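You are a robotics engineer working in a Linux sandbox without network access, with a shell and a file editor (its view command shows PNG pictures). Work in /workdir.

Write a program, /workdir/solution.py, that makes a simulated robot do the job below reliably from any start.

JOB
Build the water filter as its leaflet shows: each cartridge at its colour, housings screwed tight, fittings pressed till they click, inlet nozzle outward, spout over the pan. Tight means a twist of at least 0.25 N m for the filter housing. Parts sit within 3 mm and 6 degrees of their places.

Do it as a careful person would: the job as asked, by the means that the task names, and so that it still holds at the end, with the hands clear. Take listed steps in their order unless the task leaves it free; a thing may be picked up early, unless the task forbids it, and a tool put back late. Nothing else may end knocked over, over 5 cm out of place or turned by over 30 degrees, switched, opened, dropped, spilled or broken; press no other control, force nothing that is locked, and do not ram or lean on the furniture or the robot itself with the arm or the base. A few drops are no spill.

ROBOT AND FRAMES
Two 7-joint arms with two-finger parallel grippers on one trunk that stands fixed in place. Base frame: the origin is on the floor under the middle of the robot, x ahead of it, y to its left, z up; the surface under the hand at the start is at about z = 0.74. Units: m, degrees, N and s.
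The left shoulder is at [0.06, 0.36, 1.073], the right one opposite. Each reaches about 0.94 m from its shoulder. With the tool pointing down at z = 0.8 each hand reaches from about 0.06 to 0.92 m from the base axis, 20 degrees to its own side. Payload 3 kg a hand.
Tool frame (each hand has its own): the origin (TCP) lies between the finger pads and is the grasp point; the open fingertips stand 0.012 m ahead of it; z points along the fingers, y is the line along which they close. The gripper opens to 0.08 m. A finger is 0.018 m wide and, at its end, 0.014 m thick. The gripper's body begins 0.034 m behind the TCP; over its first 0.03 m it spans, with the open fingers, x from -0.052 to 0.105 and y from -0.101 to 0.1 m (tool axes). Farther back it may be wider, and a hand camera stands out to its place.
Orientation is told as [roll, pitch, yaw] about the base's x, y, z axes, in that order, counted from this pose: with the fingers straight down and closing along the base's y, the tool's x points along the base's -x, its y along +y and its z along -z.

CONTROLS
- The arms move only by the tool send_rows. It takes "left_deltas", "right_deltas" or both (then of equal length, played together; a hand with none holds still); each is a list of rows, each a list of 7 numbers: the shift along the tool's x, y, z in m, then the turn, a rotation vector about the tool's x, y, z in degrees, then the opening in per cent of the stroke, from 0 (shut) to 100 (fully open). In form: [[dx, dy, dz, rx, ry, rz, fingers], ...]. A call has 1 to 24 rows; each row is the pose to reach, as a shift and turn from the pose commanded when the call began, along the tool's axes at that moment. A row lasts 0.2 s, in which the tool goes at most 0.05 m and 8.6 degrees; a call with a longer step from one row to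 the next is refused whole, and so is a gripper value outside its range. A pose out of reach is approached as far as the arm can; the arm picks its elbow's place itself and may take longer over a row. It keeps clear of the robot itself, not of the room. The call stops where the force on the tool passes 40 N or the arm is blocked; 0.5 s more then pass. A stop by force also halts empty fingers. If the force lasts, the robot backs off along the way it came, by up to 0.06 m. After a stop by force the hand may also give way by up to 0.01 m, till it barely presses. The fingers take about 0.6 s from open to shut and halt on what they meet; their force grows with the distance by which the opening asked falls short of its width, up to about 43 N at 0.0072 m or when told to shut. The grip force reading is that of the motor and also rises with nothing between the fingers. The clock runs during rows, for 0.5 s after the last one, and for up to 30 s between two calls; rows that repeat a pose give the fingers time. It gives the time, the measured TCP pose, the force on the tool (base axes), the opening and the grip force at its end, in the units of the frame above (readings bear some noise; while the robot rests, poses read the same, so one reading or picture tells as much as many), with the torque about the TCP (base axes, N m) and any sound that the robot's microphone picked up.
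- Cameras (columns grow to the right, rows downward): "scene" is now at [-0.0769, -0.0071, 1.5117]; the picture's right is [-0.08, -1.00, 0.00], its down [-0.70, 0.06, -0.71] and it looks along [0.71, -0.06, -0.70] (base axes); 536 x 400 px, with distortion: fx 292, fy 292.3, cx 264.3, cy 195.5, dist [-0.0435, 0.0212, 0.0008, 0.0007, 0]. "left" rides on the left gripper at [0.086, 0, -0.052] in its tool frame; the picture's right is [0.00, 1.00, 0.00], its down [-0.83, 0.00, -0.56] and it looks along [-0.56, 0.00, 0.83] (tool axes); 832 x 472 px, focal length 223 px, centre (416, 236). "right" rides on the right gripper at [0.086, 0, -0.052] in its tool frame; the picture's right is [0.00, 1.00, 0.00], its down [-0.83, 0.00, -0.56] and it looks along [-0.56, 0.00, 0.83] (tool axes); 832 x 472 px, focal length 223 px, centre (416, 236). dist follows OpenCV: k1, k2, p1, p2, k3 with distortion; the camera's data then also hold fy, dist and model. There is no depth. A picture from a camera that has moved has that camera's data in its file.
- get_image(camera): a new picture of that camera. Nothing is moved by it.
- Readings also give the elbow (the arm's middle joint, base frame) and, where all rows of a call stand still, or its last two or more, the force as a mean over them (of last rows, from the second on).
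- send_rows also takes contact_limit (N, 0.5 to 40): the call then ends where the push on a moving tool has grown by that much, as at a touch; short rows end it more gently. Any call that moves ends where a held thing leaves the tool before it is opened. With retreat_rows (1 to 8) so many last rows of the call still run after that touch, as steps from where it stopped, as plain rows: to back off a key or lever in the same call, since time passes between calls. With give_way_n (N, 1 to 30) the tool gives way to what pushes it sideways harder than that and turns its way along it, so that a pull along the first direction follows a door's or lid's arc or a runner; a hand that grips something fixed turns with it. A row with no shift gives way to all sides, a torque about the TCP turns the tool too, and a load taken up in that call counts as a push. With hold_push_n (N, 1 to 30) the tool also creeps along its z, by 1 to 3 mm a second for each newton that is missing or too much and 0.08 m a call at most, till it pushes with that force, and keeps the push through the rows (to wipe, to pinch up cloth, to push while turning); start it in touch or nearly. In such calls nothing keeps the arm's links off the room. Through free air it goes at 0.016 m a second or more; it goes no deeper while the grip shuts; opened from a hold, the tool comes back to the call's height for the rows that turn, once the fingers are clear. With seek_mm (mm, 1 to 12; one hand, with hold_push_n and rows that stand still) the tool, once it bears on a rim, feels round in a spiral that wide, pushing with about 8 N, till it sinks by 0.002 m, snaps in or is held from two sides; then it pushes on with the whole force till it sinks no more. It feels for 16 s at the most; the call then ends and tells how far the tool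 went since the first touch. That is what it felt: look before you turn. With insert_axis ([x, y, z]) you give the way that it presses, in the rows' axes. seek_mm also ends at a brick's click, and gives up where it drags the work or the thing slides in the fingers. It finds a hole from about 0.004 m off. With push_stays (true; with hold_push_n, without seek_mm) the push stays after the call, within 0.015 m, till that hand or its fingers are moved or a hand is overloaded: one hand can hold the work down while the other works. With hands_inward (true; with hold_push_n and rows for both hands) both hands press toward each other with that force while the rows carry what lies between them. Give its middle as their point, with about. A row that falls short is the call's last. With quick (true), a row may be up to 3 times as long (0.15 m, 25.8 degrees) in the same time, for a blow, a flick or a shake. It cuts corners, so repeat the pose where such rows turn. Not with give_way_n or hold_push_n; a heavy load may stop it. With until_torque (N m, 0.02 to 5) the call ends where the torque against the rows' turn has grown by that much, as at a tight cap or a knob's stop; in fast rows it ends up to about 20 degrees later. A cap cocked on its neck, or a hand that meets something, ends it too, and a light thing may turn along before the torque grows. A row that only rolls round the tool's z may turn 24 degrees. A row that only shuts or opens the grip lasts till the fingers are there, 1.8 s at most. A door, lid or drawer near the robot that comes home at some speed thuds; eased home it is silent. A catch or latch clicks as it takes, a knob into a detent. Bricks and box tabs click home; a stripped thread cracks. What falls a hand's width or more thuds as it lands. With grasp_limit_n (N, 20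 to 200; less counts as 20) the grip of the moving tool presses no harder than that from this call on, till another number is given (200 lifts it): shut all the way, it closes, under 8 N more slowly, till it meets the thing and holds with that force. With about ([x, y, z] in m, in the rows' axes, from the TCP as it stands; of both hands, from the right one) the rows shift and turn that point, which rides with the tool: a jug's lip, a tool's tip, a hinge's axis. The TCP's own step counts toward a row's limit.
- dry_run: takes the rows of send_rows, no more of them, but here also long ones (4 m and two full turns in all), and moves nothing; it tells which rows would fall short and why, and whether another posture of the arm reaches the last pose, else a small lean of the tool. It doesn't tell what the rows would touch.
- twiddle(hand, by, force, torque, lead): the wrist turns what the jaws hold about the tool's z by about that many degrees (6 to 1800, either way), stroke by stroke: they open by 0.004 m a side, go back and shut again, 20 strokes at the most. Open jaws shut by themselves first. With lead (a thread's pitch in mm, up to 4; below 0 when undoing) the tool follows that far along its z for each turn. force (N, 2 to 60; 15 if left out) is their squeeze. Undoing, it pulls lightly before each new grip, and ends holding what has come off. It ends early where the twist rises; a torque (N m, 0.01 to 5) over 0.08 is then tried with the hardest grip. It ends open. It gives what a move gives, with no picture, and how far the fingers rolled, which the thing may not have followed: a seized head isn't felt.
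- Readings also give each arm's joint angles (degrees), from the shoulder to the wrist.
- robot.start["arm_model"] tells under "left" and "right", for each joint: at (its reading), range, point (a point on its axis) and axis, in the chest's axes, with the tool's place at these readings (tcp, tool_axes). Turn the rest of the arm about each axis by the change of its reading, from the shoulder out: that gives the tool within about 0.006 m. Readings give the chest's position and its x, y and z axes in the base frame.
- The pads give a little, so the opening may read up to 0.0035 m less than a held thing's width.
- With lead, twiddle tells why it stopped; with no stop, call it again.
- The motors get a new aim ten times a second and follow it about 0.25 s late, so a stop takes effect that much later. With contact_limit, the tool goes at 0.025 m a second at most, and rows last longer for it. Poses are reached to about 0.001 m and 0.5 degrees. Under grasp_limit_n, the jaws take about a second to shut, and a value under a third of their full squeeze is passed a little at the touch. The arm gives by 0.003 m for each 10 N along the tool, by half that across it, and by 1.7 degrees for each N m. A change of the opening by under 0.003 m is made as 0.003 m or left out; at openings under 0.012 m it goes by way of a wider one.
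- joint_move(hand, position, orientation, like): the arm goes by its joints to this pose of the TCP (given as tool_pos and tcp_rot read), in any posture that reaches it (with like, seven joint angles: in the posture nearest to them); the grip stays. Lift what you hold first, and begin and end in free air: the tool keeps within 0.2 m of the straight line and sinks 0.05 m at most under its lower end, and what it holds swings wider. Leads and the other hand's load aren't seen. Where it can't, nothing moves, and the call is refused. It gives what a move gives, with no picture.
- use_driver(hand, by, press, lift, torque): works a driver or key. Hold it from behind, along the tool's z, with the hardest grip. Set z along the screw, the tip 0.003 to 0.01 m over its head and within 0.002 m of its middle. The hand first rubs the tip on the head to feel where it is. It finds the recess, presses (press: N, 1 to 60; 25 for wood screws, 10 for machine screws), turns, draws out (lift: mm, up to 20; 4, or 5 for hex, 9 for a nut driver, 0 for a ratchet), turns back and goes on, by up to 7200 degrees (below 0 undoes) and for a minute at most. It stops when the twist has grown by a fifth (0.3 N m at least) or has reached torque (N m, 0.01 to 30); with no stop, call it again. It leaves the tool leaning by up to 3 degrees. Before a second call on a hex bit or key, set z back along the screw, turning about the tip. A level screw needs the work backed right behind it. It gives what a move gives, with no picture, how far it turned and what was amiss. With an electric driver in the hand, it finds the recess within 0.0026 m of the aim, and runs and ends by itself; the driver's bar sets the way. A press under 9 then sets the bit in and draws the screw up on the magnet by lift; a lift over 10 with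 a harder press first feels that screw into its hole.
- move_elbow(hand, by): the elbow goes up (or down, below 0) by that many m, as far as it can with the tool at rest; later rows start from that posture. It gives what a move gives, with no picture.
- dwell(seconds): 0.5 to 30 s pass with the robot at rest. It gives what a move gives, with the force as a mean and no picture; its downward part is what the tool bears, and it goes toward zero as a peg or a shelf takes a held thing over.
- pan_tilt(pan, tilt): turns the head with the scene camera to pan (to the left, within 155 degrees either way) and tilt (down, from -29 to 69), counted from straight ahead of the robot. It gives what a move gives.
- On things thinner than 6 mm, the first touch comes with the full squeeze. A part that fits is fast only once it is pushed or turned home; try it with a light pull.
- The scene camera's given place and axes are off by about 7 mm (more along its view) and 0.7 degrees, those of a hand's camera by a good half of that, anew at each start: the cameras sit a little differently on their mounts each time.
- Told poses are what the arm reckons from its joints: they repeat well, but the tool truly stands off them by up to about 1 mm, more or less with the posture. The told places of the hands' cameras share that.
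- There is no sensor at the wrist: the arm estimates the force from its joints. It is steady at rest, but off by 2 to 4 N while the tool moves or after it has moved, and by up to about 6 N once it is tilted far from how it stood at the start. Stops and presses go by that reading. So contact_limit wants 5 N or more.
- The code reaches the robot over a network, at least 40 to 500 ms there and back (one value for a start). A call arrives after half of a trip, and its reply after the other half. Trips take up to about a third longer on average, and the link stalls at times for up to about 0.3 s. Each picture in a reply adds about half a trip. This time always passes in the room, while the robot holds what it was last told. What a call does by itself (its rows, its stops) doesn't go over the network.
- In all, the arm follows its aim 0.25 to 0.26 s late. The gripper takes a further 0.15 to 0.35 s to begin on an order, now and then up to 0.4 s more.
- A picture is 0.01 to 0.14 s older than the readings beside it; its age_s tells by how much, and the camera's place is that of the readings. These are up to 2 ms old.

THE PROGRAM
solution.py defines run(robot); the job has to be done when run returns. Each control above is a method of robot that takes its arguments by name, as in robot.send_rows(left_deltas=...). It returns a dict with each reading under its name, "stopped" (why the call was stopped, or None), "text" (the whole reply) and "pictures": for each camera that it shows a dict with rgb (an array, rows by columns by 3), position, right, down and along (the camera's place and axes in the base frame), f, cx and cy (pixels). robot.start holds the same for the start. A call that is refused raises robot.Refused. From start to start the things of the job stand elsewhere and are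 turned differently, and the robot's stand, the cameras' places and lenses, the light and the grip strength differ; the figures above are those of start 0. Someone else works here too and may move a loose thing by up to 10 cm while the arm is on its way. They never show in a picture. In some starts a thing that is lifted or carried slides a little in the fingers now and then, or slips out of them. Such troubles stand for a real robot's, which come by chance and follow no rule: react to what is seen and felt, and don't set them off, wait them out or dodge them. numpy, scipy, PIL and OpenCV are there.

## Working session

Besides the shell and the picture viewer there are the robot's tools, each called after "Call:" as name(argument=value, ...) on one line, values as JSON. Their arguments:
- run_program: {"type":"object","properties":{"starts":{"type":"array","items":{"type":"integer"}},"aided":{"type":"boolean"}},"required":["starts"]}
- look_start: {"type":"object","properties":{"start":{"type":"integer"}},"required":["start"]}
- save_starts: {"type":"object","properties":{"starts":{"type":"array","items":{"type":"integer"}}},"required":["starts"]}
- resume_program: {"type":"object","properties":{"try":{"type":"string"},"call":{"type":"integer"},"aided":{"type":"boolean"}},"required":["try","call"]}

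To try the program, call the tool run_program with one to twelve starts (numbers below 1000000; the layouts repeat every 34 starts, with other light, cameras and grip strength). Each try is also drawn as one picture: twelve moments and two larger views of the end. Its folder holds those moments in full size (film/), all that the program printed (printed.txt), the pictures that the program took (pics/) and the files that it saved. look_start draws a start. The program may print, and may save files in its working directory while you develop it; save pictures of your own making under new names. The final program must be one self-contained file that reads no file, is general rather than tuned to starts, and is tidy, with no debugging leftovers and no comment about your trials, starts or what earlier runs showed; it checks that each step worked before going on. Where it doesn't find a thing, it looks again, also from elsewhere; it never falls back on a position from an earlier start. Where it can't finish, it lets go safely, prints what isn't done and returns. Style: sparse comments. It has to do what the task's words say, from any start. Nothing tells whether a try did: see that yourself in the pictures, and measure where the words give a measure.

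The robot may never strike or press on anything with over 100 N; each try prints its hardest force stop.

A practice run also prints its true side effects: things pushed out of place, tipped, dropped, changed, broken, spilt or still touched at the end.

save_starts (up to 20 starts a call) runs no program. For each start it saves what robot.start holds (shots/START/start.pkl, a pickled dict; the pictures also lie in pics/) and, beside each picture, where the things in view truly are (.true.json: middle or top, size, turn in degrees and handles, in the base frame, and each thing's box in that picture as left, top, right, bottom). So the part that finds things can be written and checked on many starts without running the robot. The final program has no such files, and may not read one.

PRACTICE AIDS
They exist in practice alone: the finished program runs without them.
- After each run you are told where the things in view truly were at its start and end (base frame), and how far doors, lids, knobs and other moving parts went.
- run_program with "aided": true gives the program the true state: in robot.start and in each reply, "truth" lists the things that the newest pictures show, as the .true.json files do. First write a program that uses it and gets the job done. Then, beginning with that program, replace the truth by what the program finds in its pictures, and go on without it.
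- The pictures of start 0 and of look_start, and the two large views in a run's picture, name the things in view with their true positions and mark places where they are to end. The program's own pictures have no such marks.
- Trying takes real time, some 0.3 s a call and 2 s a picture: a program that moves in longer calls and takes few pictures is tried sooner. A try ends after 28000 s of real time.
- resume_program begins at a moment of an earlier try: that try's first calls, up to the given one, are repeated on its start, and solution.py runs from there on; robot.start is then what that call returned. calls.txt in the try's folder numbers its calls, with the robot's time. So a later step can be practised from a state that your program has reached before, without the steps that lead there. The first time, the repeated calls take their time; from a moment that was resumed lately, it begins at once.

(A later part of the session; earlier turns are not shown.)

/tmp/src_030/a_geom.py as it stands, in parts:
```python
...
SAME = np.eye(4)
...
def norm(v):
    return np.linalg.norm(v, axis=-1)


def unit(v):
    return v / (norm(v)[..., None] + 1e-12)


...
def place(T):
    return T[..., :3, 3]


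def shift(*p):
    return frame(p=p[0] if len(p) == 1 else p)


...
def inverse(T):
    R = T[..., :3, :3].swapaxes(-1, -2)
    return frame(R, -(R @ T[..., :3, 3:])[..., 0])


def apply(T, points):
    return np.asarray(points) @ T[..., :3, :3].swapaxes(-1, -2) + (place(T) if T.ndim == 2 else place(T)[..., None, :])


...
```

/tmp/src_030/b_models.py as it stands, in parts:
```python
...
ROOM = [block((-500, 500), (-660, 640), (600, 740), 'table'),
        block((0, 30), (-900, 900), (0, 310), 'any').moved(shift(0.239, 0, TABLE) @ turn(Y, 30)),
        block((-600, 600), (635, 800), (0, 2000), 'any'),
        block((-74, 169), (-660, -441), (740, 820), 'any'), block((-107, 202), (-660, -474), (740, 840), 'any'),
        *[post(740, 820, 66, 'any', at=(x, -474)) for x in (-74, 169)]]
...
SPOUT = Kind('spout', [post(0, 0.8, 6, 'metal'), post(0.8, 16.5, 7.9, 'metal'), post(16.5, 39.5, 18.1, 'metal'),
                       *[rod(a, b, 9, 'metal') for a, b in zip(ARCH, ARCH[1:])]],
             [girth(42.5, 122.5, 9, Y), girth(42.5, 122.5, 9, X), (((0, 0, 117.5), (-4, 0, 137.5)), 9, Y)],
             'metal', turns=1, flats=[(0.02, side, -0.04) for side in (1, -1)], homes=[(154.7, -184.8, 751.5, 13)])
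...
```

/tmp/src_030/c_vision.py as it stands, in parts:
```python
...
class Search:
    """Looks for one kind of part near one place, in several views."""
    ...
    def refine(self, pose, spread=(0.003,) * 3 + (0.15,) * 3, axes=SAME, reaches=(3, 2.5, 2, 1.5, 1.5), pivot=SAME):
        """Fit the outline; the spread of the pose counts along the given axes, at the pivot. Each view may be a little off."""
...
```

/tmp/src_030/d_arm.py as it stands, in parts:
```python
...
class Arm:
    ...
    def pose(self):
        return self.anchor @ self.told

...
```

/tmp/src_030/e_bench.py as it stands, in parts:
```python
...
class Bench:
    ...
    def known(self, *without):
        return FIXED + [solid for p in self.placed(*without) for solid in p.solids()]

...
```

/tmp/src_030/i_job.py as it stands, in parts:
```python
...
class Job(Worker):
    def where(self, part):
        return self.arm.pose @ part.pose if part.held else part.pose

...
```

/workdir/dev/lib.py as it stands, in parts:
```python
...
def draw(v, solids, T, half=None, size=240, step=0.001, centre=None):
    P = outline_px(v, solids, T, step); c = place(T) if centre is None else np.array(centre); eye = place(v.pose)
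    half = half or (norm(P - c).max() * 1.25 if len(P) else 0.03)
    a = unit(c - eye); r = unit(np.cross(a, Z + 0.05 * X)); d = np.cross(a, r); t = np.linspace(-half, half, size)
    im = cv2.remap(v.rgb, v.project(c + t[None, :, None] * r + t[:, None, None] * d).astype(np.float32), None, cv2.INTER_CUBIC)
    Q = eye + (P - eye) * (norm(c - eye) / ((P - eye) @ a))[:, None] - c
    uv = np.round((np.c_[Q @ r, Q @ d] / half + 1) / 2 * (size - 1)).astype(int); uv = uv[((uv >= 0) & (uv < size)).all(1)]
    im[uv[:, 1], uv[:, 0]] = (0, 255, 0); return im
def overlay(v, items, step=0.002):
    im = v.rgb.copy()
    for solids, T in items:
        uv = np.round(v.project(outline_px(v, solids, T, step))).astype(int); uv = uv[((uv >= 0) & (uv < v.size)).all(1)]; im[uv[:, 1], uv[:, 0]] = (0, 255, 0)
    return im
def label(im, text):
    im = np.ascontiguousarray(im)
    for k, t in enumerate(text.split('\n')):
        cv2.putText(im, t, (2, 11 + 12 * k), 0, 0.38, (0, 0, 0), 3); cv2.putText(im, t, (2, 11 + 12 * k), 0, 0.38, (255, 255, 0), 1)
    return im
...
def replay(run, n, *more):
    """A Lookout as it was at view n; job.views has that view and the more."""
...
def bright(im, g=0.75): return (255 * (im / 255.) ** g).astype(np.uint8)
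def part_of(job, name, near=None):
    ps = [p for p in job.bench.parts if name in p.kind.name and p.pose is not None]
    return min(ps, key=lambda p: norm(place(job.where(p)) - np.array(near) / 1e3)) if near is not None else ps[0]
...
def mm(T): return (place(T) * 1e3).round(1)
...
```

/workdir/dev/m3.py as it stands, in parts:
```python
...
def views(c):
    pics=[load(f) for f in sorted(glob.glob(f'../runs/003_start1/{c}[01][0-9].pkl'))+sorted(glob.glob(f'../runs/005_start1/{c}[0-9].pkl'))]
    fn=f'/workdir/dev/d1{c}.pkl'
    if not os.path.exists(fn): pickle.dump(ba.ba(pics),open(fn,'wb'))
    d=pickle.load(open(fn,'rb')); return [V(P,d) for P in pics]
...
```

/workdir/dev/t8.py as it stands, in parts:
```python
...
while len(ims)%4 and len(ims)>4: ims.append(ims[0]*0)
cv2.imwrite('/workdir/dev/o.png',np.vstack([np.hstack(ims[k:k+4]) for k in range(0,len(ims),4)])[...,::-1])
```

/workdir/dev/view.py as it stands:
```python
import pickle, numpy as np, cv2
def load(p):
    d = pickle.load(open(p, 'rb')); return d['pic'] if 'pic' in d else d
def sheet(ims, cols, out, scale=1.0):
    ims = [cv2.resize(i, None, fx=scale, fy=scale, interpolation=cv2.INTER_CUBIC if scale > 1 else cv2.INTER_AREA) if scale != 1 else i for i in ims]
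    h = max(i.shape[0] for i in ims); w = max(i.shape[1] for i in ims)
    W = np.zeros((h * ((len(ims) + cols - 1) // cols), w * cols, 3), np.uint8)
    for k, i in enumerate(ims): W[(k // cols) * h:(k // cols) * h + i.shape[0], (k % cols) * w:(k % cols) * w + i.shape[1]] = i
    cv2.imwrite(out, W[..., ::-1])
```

```bash
cd /workdir; cat src/c_vision.py
```

```text
# Seeing. Colours are told by warmth, greenness and brightness, as logarithms: their means, then their spreads.

TINTS = {'table': (0.5, -0.02, 4.2, 0.14, 0.025, 0.4), 'board': (0.54, 0.06, 4.7, 0.09, 0.025, 0.45),
         'pale': (-0.01, 0, 5.1, 0.035, 0.015, 0.3), 'grey': (-0.03, 0, 4.3, 0.05, 0.02, 0.4),
         'white': (0.12, 0, 5.0, 0.08, 0.02, 0.35), 'black': (0.15, 0.003, 3.55, 0.19, 0.03, 0.32),
         'blue': (-0.72, 0.08, 4.3, 0.2, 0.05, 0.5), 'red': (1.25, -0.37, 4.0, 0.22, 0.07, 0.5),
         'orange': (1.1, -0.02, 4.3, 0.16, 0.05, 0.45), 'brass': (1.45, 0.36, 4.1, 0.3, 0.07, 0.7),
         'shade': (0.3, 0.015, 4.6, 0.08, 0.02, 0.3), 'metal': (0.1, 0, 4.8, 0.13, 0.03, 0.55), 'clear': (-0.08, 0.02, 4.2, 0.2, 0.04, 0.5)}
NEAR = 0.13
COLOUR = {name: k for k, name in enumerate([*TINTS, 'any'])}


def likelihood(tints, colour):
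    warm, green, bright, *spreads = TINTS[colour]
    across = tints[..., 1] - tints[..., 0] * (green / warm)
    misses = (tints[..., 0] - warm, across, tints[..., 2] - bright)
    return (1 + sum((miss / s) ** 2 for miss, s in zip(misses, spreads)) / 5) ** -4 / float(np.prod(spreads))


def sample(image, pixels):
    flat = pixels.reshape(len(pixels), -1, 2).astype(np.float32)
    return cv2.remap(image, flat, None, cv2.INTER_LINEAR, borderMode=cv2.BORDER_REPLICATE).reshape(*pixels.shape[:-1], 3)


class View:
    """A picture of a hand camera."""

    def __init__(self, arm, picture):
        self.arm, self.rgb, self.tool, self.gap = arm, picture['rgb'], arm.told, arm.gap
        self.lens = np.array([[picture['f'], 0, picture['cx'] - 0.5], [0, picture['f'], picture['cy'] - 0.5], [0, 0, 1]])
        self.size = np.array(self.rgb.shape[1::-1])

    @property
    def pose(self):
        return self.arm.anchor @ self.tool @ self.arm.mount

    def pixels(self, points):
        """Where points in the camera's own frame show."""
        return (points @ self.lens.T)[..., :2] / np.maximum(points[..., 2:], 1e-3)

    def project(self, points):
        return self.pixels(apply(inverse(self.pose), points))

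    def hand(self):
        return moved(self.arm.anchor @ self.tool, fingers(self.gap) + [PALM[1], PALM_IN_VIEW])

    def bounds(self, corners):
        """The pixel bounds of a box, as (left, top), (right, bottom)."""
        q = apply(inverse(self.pose), corners)
        front, back = q[q[:, 2] > 0.005], q[q[:, 2] <= 0.005]
        if not len(front):
            return np.zeros((2, 2), int)
        cut = front[:, None] + (back - front[:, None]) * (front[:, None, 2:] - 0.005) / (front[:, None, 2:] - back[:, 2:])
        pixels = self.pixels(np.vstack([front, cut.reshape(-1, 3)]))
        return np.clip([pixels.min(0), pixels.max(0) + 2], 0, self.size).astype(int)

    def render(self, solids, lo, hi):
        """Depth and colour of the solids between two pixels."""
        pose = self.pose
        grid = np.dstack(np.broadcast_arrays(np.arange(lo[0], hi[0]), np.arange(lo[1], hi[1])[:, None], 1))
        rays = grid @ (pose[:3, :3] @ np.linalg.inv(self.lens)).T
        depth, colour = np.full(grid.shape[:2], 9.0), np.full(grid.shape[:2], COLOUR['any'])
        for solid in solids:
            a, b = np.clip(self.bounds(solid.corners()), lo, hi) - lo
            if (b > a).all():
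                area = np.s_[a[1]:b[1], a[0]:b[0]]
                hit = solid.cast(place(pose), rays[area])
                colour[area][hit < depth[area]] = COLOUR[solid.colour]
                depth[area] = np.minimum(depth[area], hit)
        return depth, colour


class Window:
    """Part of a view, set against what is known to be there."""

    def __init__(self, view, known, centre=None, radius=0.0):
        self.view, self.pose = view, view.pose
        self.lo, self.hi = np.zeros(2, int), view.size
        if centre is not None:
            self.lo, self.hi = view.bounds(Solid(shift(centre), [radius] * 3, '').corners())
        self.empty = (self.hi - self.lo < 4).any()
        if self.empty:
            return
        self.smooth = cv2.GaussianBlur(view.rgb[self.lo[1]:self.hi[1], self.lo[0]:self.hi[0]].astype(np.float32), (0, 0), 0.7)
        self.depth, self.behind = view.render(known + view.hand(), self.lo, self.hi)
        self.free = ndimage.minimum_filter(self.depth, 3) + 0.003
        self.free[[0, -1]] = self.free[:, [0, -1]] = 0
        self.maps = {}

    def tints(self):
        r, g, b = np.moveaxis(np.log(self.smooth * self.view.arm.balance.astype(np.float32) + 6), -1, 0)
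        return np.dstack([r - b, g - (r + b) / 2, (r + g + b) / 3])

    def evidence(self, colour):
        """From -1 to 1: how much better the colour explains each pixel than the known things do."""
        if not self.maps:
            tints = self.tints()
            each = np.array([likelihood(tints, name) for name in TINTS])
            each = np.concatenate([each, 3 * each.mean(0)[None]])
            known = ndimage.maximum_filter(np.take_along_axis(each, self.behind[None], 0)[0], 1)
            self.maps = {'tints': tints, 'known': known + 0.03 * each[-1]}
        if colour not in self.maps:
            chance = likelihood(self.maps['tints'], colour)
            if colour in ('white', 'metal'):
                chance += 0.4 * likelihood(self.maps['tints'], 'shade')
            self.maps[colour] = np.clip(np.log(chance / self.maps['known']) / 1.5, {'metal': -0.4, 'white': -0.7}.get(colour, -1), 1)
        return self.maps[colour]

    def index(self, pixels):
        inside = np.clip(pixels - self.lo + 0.5, 0, self.hi - self.lo - 1).astype(np.int32)
        return inside[..., 1] * self.depth.shape[1] + inside[..., 0]

    def shows(self, points):
        q = apply(inverse(self.pose), points)
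        return (q[..., 2] > 0.02) & (q[..., 2] < self.free.take(self.index(self.view.pixels(q))))

    def agreement(self, kind, poses):
        """For each pose of a part: the evidence summed over its pixels, and how many pixels those are."""
        relative = (inverse(self.pose) @ poses).astype(np.float32)
        eye = place(inverse(relative)).astype(np.float32)
        q = apply(relative, kind.points)
        index = self.index(self.view.pixels(q))
        area = np.maximum(eye @ kind.areas.T - (kind.areas * kind.points).sum(1), 0) * self.view.lens[0, 0] ** 2
        area *= kind.open_to[(eye @ DIRECTIONS.T).argmax(1)] * (q[..., 2] > 0.02) * (q[..., 2] < self.free.take(index))
        area /= np.maximum(q[..., 2], 0.02) ** 3
        total = sum((self.evidence(c).take(index[:, kind.colours == c]) * area[:, kind.colours == c]).sum(1)
                    for c in np.unique(kind.colours))
        return total, area.sum(1)

    def edges(self, solids, relative, reach):
        """Visible outline points of the solids, their normals in the picture, and the offset and strength of the edge there.

        Offsets count in pixels, or in larger units where a point is very near; the normals are shortened to match.
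        """
        eye = place(inverse(relative))
        step = max(0.001, norm(eye - np.mean([place(s.pose) for s in solids], 0)) / 110)
        points, along = (np.vstack(x) for x in zip(*[s.outline(eye, step) for s in solids]))
        keep = self.shows(apply(self.pose @ relative, points))
        points, along = points[keep], along[keep]
        keep = (cast(solids, eye, points - eye, 1e-4) > 0.999) & (distance(solids, points) > -1e-4)
        beside = np.cross(unit(points - eye), along) * 4e-4
        left, right = (cast(solids, eye, points + s * beside - eye) for s in (-1, 1))
        keep &= np.abs(np.minimum(left, 9) + np.minimum(right, 9) - 2) * norm(points - eye) > 2e-4
        points, along = points[keep], along[keep]
        if not len(points):
            return points, np.zeros((0, 2)), np.zeros(0), np.zeros(0)
        pixels = self.view.pixels(apply(relative, points))
        tangent = unit(self.view.pixels(apply(relative, points + along * 1e-4)) - pixels)
        normal, scale = tangent[:, ::-1] * (-1, 1), np.clip(NEAR / apply(relative, points)[:, 2:], 1, 4)
        steps = np.arange(-reach - 0.75, reach + 0.8, 0.25)
        line = (pixels - self.lo)[:, None] + (normal * scale)[:, None] * steps[:, None]
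        profile = sum(sample(self.smooth, line + tangent[:, None] * t) for t in (-1, 0, 1)) / 3
        slope = norm(profile[:, 4:] - profile[:, :-4])
        peaks = slope[:, 1:-1] * (slope[:, 1:-1] >= np.maximum(slope[:, 2:], slope[:, :-2]))
        k, rows = (peaks * np.exp(-(steps[3:-3] / reach) ** 2 / 2)).argmax(1), np.arange(len(points))
        a, b, c = (slope[rows, k + i] for i in range(3))
        offset = steps[k + 3] + np.clip((c - a) / (8 * (2 * b - a - c) + 1e-6), -0.2, 0.2)
        contrast = peaks[rows, k] / np.clip(profile.mean((1, 2)) / 110, 0.5, 1)
        return points, normal / scale, offset, np.clip((contrast - 3) / 15, 0, 1)


def align(pairs, relative, spread, reaches):
    """The numbers x, of about that spread, that lay outlines on edges, and the share of each outline that has an edge.

    Each pair is a window and some solids; relative(x) gives their poses in the cameras' frames.
    """
    x, spread = np.zeros(len(spread)), np.array(spread)
    for reach in reaches:
        poses = relative(x * spread)
        slopes = np.array([relative((x + 1e-3 * e) * spread) - poses for e in np.eye(len(x))]) / 1e-3
        rows = []
        for k, (window, solids) in enumerate(pairs):
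            points, normal, offset, strength = window.edges(solids, poses[k], reach)
            q, dq = apply(poses[k], points), apply(slopes[:, k], points)
            flow = (dq[..., :2] - dq[..., 2:] * q[:, :2] / q[:, 2:]) / q[:, 2:] * window.view.lens[0, 0]
            rows.append(((flow * normal).sum(2).T, offset, strength))
        J, offset, strength = (np.concatenate(column) for column in zip(*rows))
        step = np.zeros(len(x))
        for _ in range(6):
            weight = 0.4 * strength / (1 + ((offset - J @ step) * 3 / reach) ** 2)
            step = np.linalg.solve(J.T @ (J * weight[:, None]) + np.eye(len(x)), J.T @ (weight * offset) - x)
        x += step
    return x * spread, np.minimum(2 * strength, 1) * np.exp(-((offset - J @ step) / 0.8) ** 2)


def orientations(n):
    """Random turns: mostly as a part stands or lies, some quite free."""
    tilt = RANDOM.choice([0, 90, 180], n, p=[0.35, 0.6, 0.05]) + RANDOM.normal(0, 1, n) * RANDOM.choice([1, 12, 45], n)
    roll = RANDOM.choice([0, 90, 180, 270], n) + RANDOM.normal(0, 1, n) * RANDOM.choice([1, 15], n)
    return turn(Z, RANDOM.uniform(0, 360, n)) @ turn(Y, tilt) @ turn(Z, roll)


def mismatch(kind, a, b):
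    """How far apart two poses of a part are: in m, and in degrees of a turn that shows."""
    R = (inverse(a) @ b)[..., :3, :3]
    tilt = angle(R[..., 2], Z)
    if kind.ends:
        tilt = np.minimum(tilt, 180 - tilt)
    twist = angle(R[..., 0], X) if kind.turns else 0
    return norm(place(a) - place(b)), np.maximum(tilt, np.minimum(twist, 180 - twist) if kind.turns == 2 else twist)


class Sighting:
    """A pose of a part, with how well its colours fill its shape and what share of its outline lies on edges."""

    def __init__(self, search, pose, matches):
        total, self.seen = search.agreement(pose[None])[:, 0]
        self.pose, self.merit, self.matches, self.lead = pose, search.merit(pose[None])[0], matches, 1
        self.fill, self.edges = total / (self.seen + 0.05), matches.sum() / (len(matches) + 5)
        self.quality = (self.edges + min(self.fill, 0.4) / 4) * (self.merit > -0.15) * (self.seen > 0.3 * len(search.windows))


class Search:
    """Looks for one kind of part near one place, in several views."""

    def __init__(self, kind, views, known, centre, reach, loose=True):
        self.kind, radius = kind, reach + kind.radius
        windows = [w for w in (Window(view, known, centre, radius) for view in views) if not w.empty]
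        shares = np.array([w.shows(centre + DIRECTIONS[::4] * kind.radius * 0.6).mean() for w in windows])
        scales = np.array([w.view.lens[0, 0] / max(0.06, apply(inverse(w.pose), centre)[2]) for w in windows])
        chosen = [k for k in np.argsort(-shares * scales)[:7] if shares[k] > 0.1]
        self.windows, self.sizes = [windows[k] for k in chosen], norm(kind.areas).sum() / 4 * scales[chosen] ** 2
        self.supports = [s for s in known if s.distance(centre) < radius] + ROOM[:1] if loose else []
        self.probes = kind.cloud.points[::len(kind.cloud.points) // 80 + 1]

    def agreement(self, poses):
        return sum(np.array(w.agreement(self.kind, poses)) / size for w, size in zip(self.windows, self.sizes))

    def merit(self, poses):
        merit = self.agreement(poses)[0] / len(self.windows)
        if self.supports:
            gap = distance(self.supports, apply(poses, self.probes)).min(1)
            merit -= 40 * np.maximum(abs(gap - 0.0005) - 0.002, 0)
        return merit

    def climb(self, poses, size, doubt=lambda poses: 0):
        """Better poses by trial and error, the best first."""
        merit = self.merit(poses) - doubt(poses)
        for keep, scale in ((48, 1), (32, 0.7), (20, 0.5), (12, 0.4), (8, 0.3), (6, 0.2), (6, 0.12), (6, 0.08)):
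            best = np.argsort(-merit)[:keep]
            poses, merit = poses[best], merit[best]
            n = max(10, min(60, 300 // len(best)))
            parents = np.repeat(poses, n, 0)
            steps = RANDOM.normal(0, size * scale, (len(parents), 6)) * (RANDOM.random((len(parents), 6)) < 0.55)
            pivots = apply(parents, self.kind.points[RANDOM.integers(len(self.kind.points), size=(len(parents), 1))])[:, 0]
            trials = shift(steps[:, :3]) @ about(pivots, spin(steps[:, 3:] * 1.5 / self.kind.radius)) @ parents
            merits = (self.merit(trials) - doubt(trials)).reshape(-1, n)
            best, better = merits.argmax(1) + np.arange(len(poses)) * n, merits.max(1) > merit
            poses[better], merit[better] = trials[best[better]], merits.max(1)[better]
        return poses[np.argsort(-merit)]

    def refine(self, pose, spread=(0.003,) * 3 + (0.15,) * 3, axes=SAME, reaches=(3, 2.5, 2, 1.5, 1.5), pivot=SAME):
        """Fit the outline; the spread of the pose counts along the given axes, at the pivot. Each view may be a little off."""
        cameras = inverse(np.array([w.pose for w in self.windows]))
        posed = lambda x: nudge(pose @ pivot, (x[:6].reshape(2, 3) @ axes[:3, :3].T).ravel()) @ inverse(pivot)
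        play = [0.0004 if len(cameras) > 1 else 1e-6] * 3 * len(cameras)
        x, matches = align([(w, self.kind.seen) for w in self.windows],
                           lambda x: cameras @ shift(x[6:].reshape(-1, 3)) @ posed(x), [*spread, *play], reaches)
        return Sighting(self, posed(x), matches)

    def rivals(self, pose):
        """The same part in the same place, but the other way round."""
        flips = [turn(axis, 180) for axis in (X, Y, Z)[:3 if self.kind.turns == 1 else 2 if self.kind.turns else 1]]
        poses = [pose @ flip for flip in flips * (not self.kind.ends) + [turn(Z, 90)] * (self.kind.turns == 2)]
        rounds = [end @ turn(Z, np.arange(0, 360, 10)) for end in (pose, pose @ flips[0])] * (self.kind is ELBOW)
        return poses + [turned[self.merit(turned).argmax()] for turned in rounds]

    def settled(self, pose):
        """The nearest pose in which the part stands or lies flat on what is under it."""
        pose = self.kind.levelled(pose)
        drop = cast(self.supports, apply(pose, self.probes) + Z * 0.01, -Z).min() - 0.01
        return shift(0, 0, -np.clip(drop, -0.01, 0.01)) @ pose

    def at_home(self, pose, home):
        """The fit with the part on its stand, turned as in that pose. The spout sags toward its arch there."""
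        pivot, sag = shift(0, 0, 0.016 - self.kind.middle), 2.2 * (self.kind is SPOUT)
        pose = frame(self.kind.levelled(pose)[:3, :3], place(home)) @ pivot @ turn(Y, -sag) @ inverse(pivot)
        spread = (0.0006, 0.0006, 2e-5, 0.008, 0.008, 0.1) if sag else (0.002, 0.002, 2e-5, 3e-4, 3e-4, 0.1)
        return self.refine(pose, spread, reaches=(4, 3, 2.5, 2, 1.5, 1.5), pivot=pivot)

    def rested(self, found):
        """The fit with the part set down on its stand or on what is under it, if that looks about as good."""
        flat = self.kind.levelled(found.pose)
        askew = mismatch(self.kind, flat, found.pose)[1]
        for home in self.kind.homes:
            if askew < 20 and abs(flat[2, 2]) > 0.9 and norm(place(flat) - place(home)) < 0.02 * (self.kind.turns or 0.2):
                other = self.at_home(flat, home)
                if other.edges > found.edges - 0.15:
                    return other
        alone = sum(s.distance(apply(found.pose, self.probes)).min() < 0.003 for s in self.supports) < 2
        for pose, level in [(flat, True)] * int(askew < 20) + [(found.pose, False)]:
            drop = cast(self.supports, apply(pose, self.kind.cloud.points) + Z * 0.004, -Z).min() - 0.004
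            if abs(drop) < 0.0035:
                other = self.refine(lifted(pose, -drop), (0.003, 0.003, 2e-5, *[3e-4 if level else 0.02] * 2, 0.1), reaches=(2.5, 2, 1.5))
                if other.edges > found.edges - (0.2 if alone else 0.12 if askew < 5 or not level else 0.03):
                    return other
        return found

    def scores(self, found, given=(), trust=0.0):
        most = max(len(f.matches) for f in found) + 5
        return [f.merit + 1.5 * (f.matches - 0.3).sum() / most + self.kind.upright * (f.pose[2, 2] > 0.7) +
                sum((0.08 + trust) * (askew < 25) - 6 * min(off, 0.02) for off, askew in (mismatch(self.kind, pose, f.pose) for pose in given))
                for f in found]

    def best(self, starts, given=(), trust=0.0):
        """The best fit from the given poses, which have that head start, and from many rough ones; with its lead over other ways of lying."""
        if not self.windows:
            return None
        picks = list(given)
        for pose in self.climb(starts, min(0.006, self.kind.radius / 4)) if len(starts) else ():
            if all(np.any(np.array(mismatch(self.kind, pose, other)) > (0.003, 15)) for other in picks):
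                picks.append(pose)
        found = [self.refine(pose) for pose in picks[:len(given) + 3]]
        leader = lambda: found[np.argmax(self.scores(found, given, trust))]
        if leader().edges < 0.22:
            return leader()
        found.append(self.refine(self.settled(leader().pose)))
        for rival in self.rivals(leader().pose):
            found += [self.refine(pose) for pose in (rival, self.climb(rival[None], 0.003)[0])]
        if leader().edges < 0.5:
            found.append(self.refine(self.climb(leader().pose @ spin(RANDOM.normal(0, 0.3, (300, 3))), 0.003)[0]))
        for step in (X, -X, Y, -Y) if leader().edges < 0.65 else ():
            found.append(self.refine(self.settled(leader().pose @ shift(step * min(0.003, self.kind.radius / 10)))))
        best, scores = leader(), self.scores(found, given, trust)
        others = [score for score, f in zip(scores, found) if mismatch(self.kind, best.pose, f.pose)[1] > 30]
        best.lead = max(scores) - max(others + [max(scores) - 1])
        return best

    def around(self, seed):
        """Rough poses that put some point of the key colour at the seed."""
        points = self.kind.points[self.kind.colours == self.kind.key]
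        n = 1500 if self.kind.radius < 0.03 else 3000
        points = points[RANDOM.integers(len(points), size=(n, 2))].mean(1)
        return shift(seed + RANDOM.normal(0, 0.002, (n, 3))) @ orientations(n) @ shift(-points)


def hot_spots(windows, colour, grid, count):
    """Places on a grid where most views show an unexplained colour."""
    total, seen = np.zeros((2, *grid.shape[:3]), np.float32)
    for window in windows:
        q = apply(inverse(window.pose).astype(np.float32), grid)
        index = window.index(window.view.pixels(q))
        shown = (q[..., 2] > 0.02) & (q[..., 2] < window.free.take(index))
        total += shown * window.evidence(colour).take(index)
        seen += shown
    heat = ndimage.gaussian_filter(np.maximum(total / (seen + 1) - 0.2, 0), 1)
    peaks = (heat == ndimage.maximum_filter(heat, 7)) & (heat > 0.015)
    return grid[peaks][np.argsort(-heat[peaks])[:count]]


def lattice(xs, ys, zs, step):
    axes = [np.arange(lo, hi + 1e-6, step) for lo, hi in (xs, ys, zs)]
    return np.stack(np.meshgrid(*axes, indexing='ij'), -1).astype(np.float32)


def find_base(views):
    """Where the filter's base stands, roughly, by matching its plan with the views laid flat; and how well it matches."""
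    ground = lattice((0.25, 1.05), (-0.6, 0.6), (0.782, 0.782), 0.002)[:, :, 0]
    total, count = 0, 1e-3
    for view in views:
        window, points = Window(view, []), apply(view.arm.anchor, ground)
        shown = window.shows(points)[..., None]
        total, count = total + shown * sample(window.tints(), view.project(points)), count + shown
    flat = (np.where(count > 0.5, total / count, TINTS['table'][:3]) * (1, 1, 0.4)).astype(np.float32)
    solids, found = BOARD[:1] + SLAB[1:] + SOCKETS + MOUNTS + LABELS, []
    above = lattice((-0.09, 0.09), (-0.2, 0.2), (1, 1), 0.002)[:, :, 0]
    for yaw in range(-20, 21, 2):
        top = np.argmin([s.moved(turn(Z, yaw)).cast(above, -Z) for s in solids], 0)
        plan = np.array([TINTS[s.colour][:3] for s in solids])[top] * (1, 1, 0.4)
        _, match, _, (column, row) = cv2.minMaxLoc(cv2.matchTemplate(flat, plan.astype(np.float32), cv2.TM_CCOEFF_NORMED))
        found.append((shift(*(ground[row, column] - above[0, 0])[:2], 0) @ turn(Z, yaw), match))
    return max(found, key=lambda f: f[1])


def calibrate(arm, views):
    """Set the camera's mount, its colour balance and the arm's anchor from views of the finger pads and of the base.

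    It gives the share of their outlines that lie on edges.
    """
    still = copy.copy(views[0])
    still.hand, still.rgb = list, np.mean([view.rgb for view in views], 0)
    grip = Kind('pads', pads(still.gap))
    rest = still.tool @ shift(0, 0, grip.middle)
    found = arm.anchor @ rest
    still.rgb *= 34 / np.percentile(Window(still, [], place(found), grip.radius).smooth, 1, axis=(0, 1))
    search = Search(grip, [still], [], place(found), 0.02, loose=False)
    for size in (0.005, 0.002, 0.0007):
        trials = found @ shift(RANDOM.normal(0, size, (1500, 3)))
        found = trials[search.merit(trials).argmax()]
    mount = arm.mount = shift(0, 0, grip.middle) @ inverse(found) @ still.pose

    base = find_base(views)[0]
    arm.anchor = inverse(base)
    pairs = [(Window(still, []), grip.solids)] * 4 + [(Window(v, SLAB + MOUNTS), SOCKETS + LABELS) for v in views]
    tools = inverse(np.array([window.view.tool for window, _ in pairs]))
    mounted = lambda x: shift(x[:3]) @ spin(x[3:6]) @ mount
    stood = lambda x: base @ shift(x[6:9]) @ spin(Z * x[9])
    things = lambda x: np.array([rest] * 4 + [stood(x) @ shift(play) for play in x[10:].reshape(-1, 3)])
    spread = [0.002] * 3 + [0.012] * 3 + [0.005] * 3 + [0.02] + [0.0002] * 3 * len(views)
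    x, edges = align(pairs, lambda x: inverse(mounted(x)) @ tools @ things(x), spread, (6, 5, 4, 3, 3, 2, 2, 1.5, 1.5))
    arm.mount, arm.anchor, arm.datum = mounted(x), inverse(stood(x)), inverse(stood(x))

    bare = lattice((-0.035, -0.012), (-0.07, 0.15), (0.785, 0.785), 0.005).reshape(-1, 3)
    pale = np.vstack([sample(w.smooth, w.view.project(bare))[w.shows(bare)] for w, _ in pairs[4:]])
    arm.balance = 1 / np.median(pale / pale.mean(1, keepdims=True), 0)
    return edges.mean()
```

```bash
cd /workdir; cat > dev/t12.py <<'E'
from lib import *
run='030_start12'; out=[]
for n in (167,168,169,170):
    job=replay(run,n); p=part_of(job,'spout') if False else [q for q in job.bench.parts if q.kind is SPOUT][0]; v=job.views[0]
    T=job.where(p)
    im=overlay(v,[(SPOUT.solids,T)],0.003); out.append(label(bright(im),f'v{n}'))
cv2.imwrite('dev/o.png',np.vstack([np.hstack(out[:2]),np.hstack(out[2:])])[...,::-1])
E
dev/py dev/t12.py
```

```text
(no output)
```

View /workdir/dev/o.png

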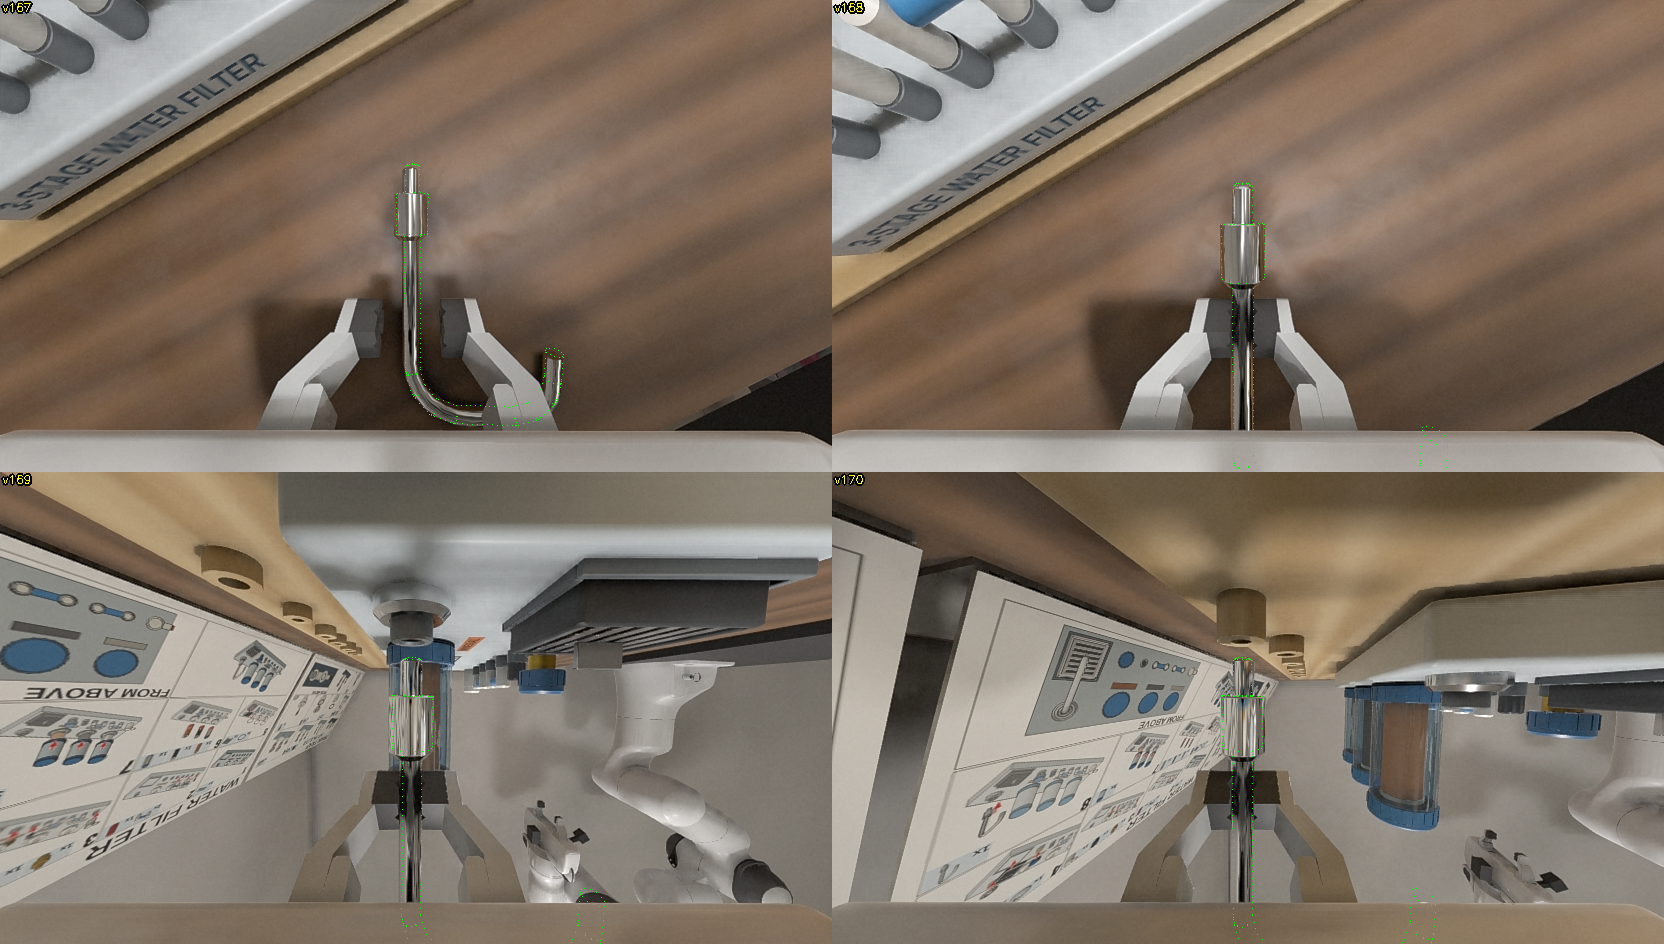

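```bash
cd /workdir; cat > dev/t12.py <<'E'
from lib import *
out=[]
for run,n in (('030_start12',168),('030_start12',169),('030_start12',170),('030_start12',181)):
    job=replay(run,n); p=[q for q in job.bench.parts if q.kind is SPOUT][0]; v=job.views[0]; arm=job.arm
    T=job.where(p); S=Search(SPOUT,[v],job.bench.known(),place(T),0.03,loose=False)
    c=apply(T,(0,0,0.022-SPOUT.middle)); eye=place(v.pose); ray=unit(c-eye)
    row=[label(bright(draw(v,ROOM[3:4],SAME,0.03,380,0.001,c)),f'v{n}')]
    print(n,'held',mm(p.pose),'tip',(apply(p.pose,(0,0,-SPOUT.middle))*1e3).round(1),'axis',p.pose[:3,2].round(3),'dist',norm(c-eye).round(4))
    for d in (-9,-6,-3,0,3,6):
        f=S.refine(shift(ray*d/1e3)@T,(5e-4,3e-4,5e-4,0.008,0.03,0.008),arm.pose)
        H=inverse(arm.pose)@f.pose
        print('  ',d,'e %.2f f %.2f'%(f.edges,f.fill),'tip',(apply(H,(0,0,-SPOUT.middle))*1e3).round(1),H[:3,2].round(3))
    out.append(row[0])
cv2.imwrite('dev/o.png',np.hstack(out)[...,::-1])
E
dev/py dev/t12.py; grep -a -h -A14 "TAKE .* spout" runs/03[0]_start*/log.txt | grep -a "TAKE\|INHAND" | cut -c1-130 | head -70
```

```text
168 held [-20.7   0.   -2.7] tip [47.3  0.  36.4] axis [-0.867  0.    -0.499] dist 0.0944
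   -9 e 0.54 f 0.64 tip [50.4  0.2 31.2] [-0.849 -0.003 -0.528]
   -6 e 0.54 f 0.66 tip [48.7  0.  34.5] [-0.845 -0.001 -0.535]
   -3 e 0.63 f 0.65 tip [48.2 -0.1 35.1] [-0.859  0.002 -0.512]
   0 e 0.62 f 0.64 tip [47.8 -0.1 35.5] [-0.873  0.002 -0.487]
   3 e 0.61 f 0.66 tip [46.8  0.1 36.5] [-0.882 -0.    -0.471]
   6 e 0.60 f 0.82 tip [43.6 -0.7 42.6] [-0.859  0.007 -0.512]
169 held [-23.7   0.1   2.4] tip [44.3  0.7 41.6] axis [-0.866 -0.008 -0.499] dist 0.1003
   -9 e 0.63 f 0.60 tip [48.3  0.3 35.1] [-0.859 -0.004 -0.513]
   -6 e 0.59 f 0.64 tip [47.9  0.4 35.6] [-0.872 -0.006 -0.489]
   -3 e 0.61 f 0.64 tip [45.5 -0.3 39.6] [-0.862 -0.    -0.507]
   0 e 0.60 f 0.63 tip [43.9 -0.2 42.3] [-0.861 -0.002 -0.508]
   3 e 0.60 f 0.59 tip [42.   0.4 45.5] [-0.857 -0.009 -0.515]
   6 e 0.59 f 0.63 tip [40.8  0.4 47.5] [-0.861 -0.009 -0.509]
170 held [-23.7  -0.4   2.4] tip [44.2 -0.2 41.7] axis [-0.865 -0.002 -0.501] dist 0.1004
   -9 e 0.60 f 0.02 tip [48.2  0.4 34.9] [-0.858 -0.011 -0.513]
   -6 e 0.57 f 0.00 tip [48.1  0.5 35. ] [-0.876 -0.012 -0.482]
   -3 e 0.51 f 0.00 tip [46.8  0.1 36.3] [-0.883 -0.007 -0.47 ]
   0 e 0.54 f 0.01 tip [43.9 -0.5 41. ] [-0.868 -0.001 -0.496]
   3 e 0.52 f 0.04 tip [42.4  0.4 43.9] [-0.867 -0.01  -0.499]
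   6 e 0.49 f 0.04 tip [41.2  0.2 45.8] [-0.871 -0.008 -0.491]
181 held [ 1.8 -0.5  7.6] tip [77.1 -0.2 29.8] axis [-0.959 -0.004 -0.283] dist 0.0802
   -9 e 0.58 f 0.53 tip [80.   0.4 20.8] [-0.96  -0.01  -0.278]
   -6 e 0.57 f 0.53 tip [79.1  0.3 22.2] [-0.966 -0.008 -0.26 ]
   -3 e 0.62 f 0.51 tip [77.4 -0.6 27.9] [-0.954  0.001 -0.3  ]
   0 e 0.53 f 0.54 tip [77.3 -0.7 29. ] [-0.961  0.    -0.275]
   3 e 0.48 f 0.58 tip [76.8 -0.8 30.9] [-0.965  0.002 -0.263]
   6 e 0.45 f 0.54 tip [76.5 -0.8 32.6] [-0.969  0.003 -0.246]
 TAKE fetch spout 12.5 r w9+16 lean 60 tcp (0.0 -4.0 -14.9) [c244 t426.6 r634 u120]
 TAKE direct spout collar 4.9 r w33+24 lean 15 tcp (-2.0 -0.4 10.3) [c444 t771.3 r944 u182]
 TAKE direct spout 3.9 r w9+16 lean 32 tcp (0.0 -8.0 -19.6) [c985 t1923.1 r2237 u404]
 TAKE direct spout collar 5.5 r w33+16 lean 15 tcp (3.9 0.9 10.3) [c376 t638.0 r888 u169]
 TAKE direct spout collar 4.4 r w33+16 lean 0 tcp (0.0 0.0 9.0) [c413 t702.2 r933 u175]
 TAKE direct spout 1.0 r w9+16 lean 1 tcp (0.4 0.0 47.4) [c919 t1801.1 r2222 u410]
 TAKE fetch spout 14.0 r w9+24 lean 60 tcp (0.0 -6.0 -10.2) [c107 t214.2 r540 u105]
 TAKE direct spout collar 5.4 r w33+16 lean 15 tcp (3.9 0.8 10.3) [c513 t973.3 r1187 u225]
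 TAKE direct spout 3.7 r w9+16 lean 32 tcp (0.0 -8.0 -19.6) [c1022 t2154.3 r2470 u461]
 TAKE direct spout 3.2 r w9+16 lean 9 tcp (0.0 -4.0 4.0) [c1171 t2399.3 r2642 u489]
 TAKE fetch spout collar 12.1 r w33+16 lean 30 tcp (0.0 0.0 6.3) [c639 t1209.6 r1740 u361]
 TAKE direct spout collar 4.4 r w33+16 lean 0 tcp (0.0 0.0 9.0) [c673 t1294.1 r1798 u368]
 TAKE direct spout 1.0 r w9+16 lean 1 tcp (0.4 0.0 47.4) [c1316 t2646.1 r2908 u600]
 TAKE fetch spout 15.6 l w9+24 lean 60 tcp (0.0 4.0 -10.2) [c501 t859.0 r1120 u207]
 TAKE direct spout collar 5.4 r w33+16 lean 15 tcp (3.9 1.0 10.3) [c763 t1328.2 r1572 u280]
 TAKE stand spout 8.2 l w9+16 lean 17 tcp (0.0 8.0 -0.7) [c1349 t2550.5 r2708 u493]
 TAKE direct spout 1.4 l w9+16 lean 13 tcp (0.0 0.0 41.8) [c1408 t2644.3 r2761 u501]
 TAKE fetch spout 12.1 r w9+24 lean 60 tcp (0.0 -6.0 -10.2) [c246 t412.3 r744 u149]
 TAKE direct spout collar 5.4 r w33+16 lean 15 tcp (3.8 1.3 10.3) [c600 t1026.7 r1367 u275]
 TAKE direct spout 3.9 r w9+16 lean 32 tcp (0.0 -8.0 -19.6) [c1113 t2117.2 r2553 u487]
 TAKE fetch spout 16.6 r w9+16 lean 60 tcp (0.0 6.0 -14.9) [c180 t328.5 r600 u117]
 TAKE direct spout collar 4.9 r w33+24 lean 15 tcp (-1.9 -0.7 10.3) [c454 t817.3 r1001 u188]
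 TAKE stand spout 8.0 r w9+16 lean 32 tcp (0.0 8.0 -5.5) [c1002 t2062.2 r2477 u474]
 TAKE direct spout 1.6 r w9+16 lean 8 tcp (-1.6 0.0 47.0) [c1041 t2129.4 r2524 u484]
 TAKE stand spout 9.9 r w9+10 lean 17 tcp (0.0 10.0 37.1) [c1441 t3110.6 r3656 u1264]
 TAKE direct spout 1.3 r w9+16 lean 2 tcp (0.4 0.0 47.4) [c1494 t3193.1 r3695 u1271]
 TAKE fetch spout 14.6 r w9+24 lean 75 tcp (0.0 -2.0 -5.5) [c359 t722.9 r826 u143]
 TAKE direct spout collar 5.2 r w33+16 lean 15 tcp (3.9 0.8 10.3) [c663 t1342.3 r1324 u223]
 TAKE direct spout 4.1 r w9+16 lean 3 tcp (0.0 -6.0 -0.7) [c1198 t2675.0 r2677 u486]
 TAKE direct spout collar 5.5 r w33+16 lean 15 tcp (2.0 0.4 10.3) [c390 t669.7 r876 u158]
 TAKE direct spout collar 7.0 r w33+6 lean 15 tcp (-1.9 -0.6 10.3) [c427 t732.7 r915 u163]
 TAKE direct spout 1.1 r w9+16 lean 1 tcp (0.4 0.0 47.4) [c1041 t2055.3 r2430 u442]
 TAKE fetch spout 13.1 r w9+16 lean 60 tcp (0.0 -6.0 -14.9) [c136 t286.4 r626 u136]
 TAKE direct spout collar 5.1 r w33+16 lean 15 tcp (3.6 1.7 10.3) [c574 t1071.9 r1323 u257]
 TAKE direct spout 3.9 r w9+16 lean 32 tcp (0.0 -8.0 -19.6) [c1107 t2302.0 r2582 u499]
 TAKE direct spout 8.1 r w9+6 lean 10 tcp (0.0 -10.0 -24.4) [c1119 t2327.8 r2597 u502]
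```

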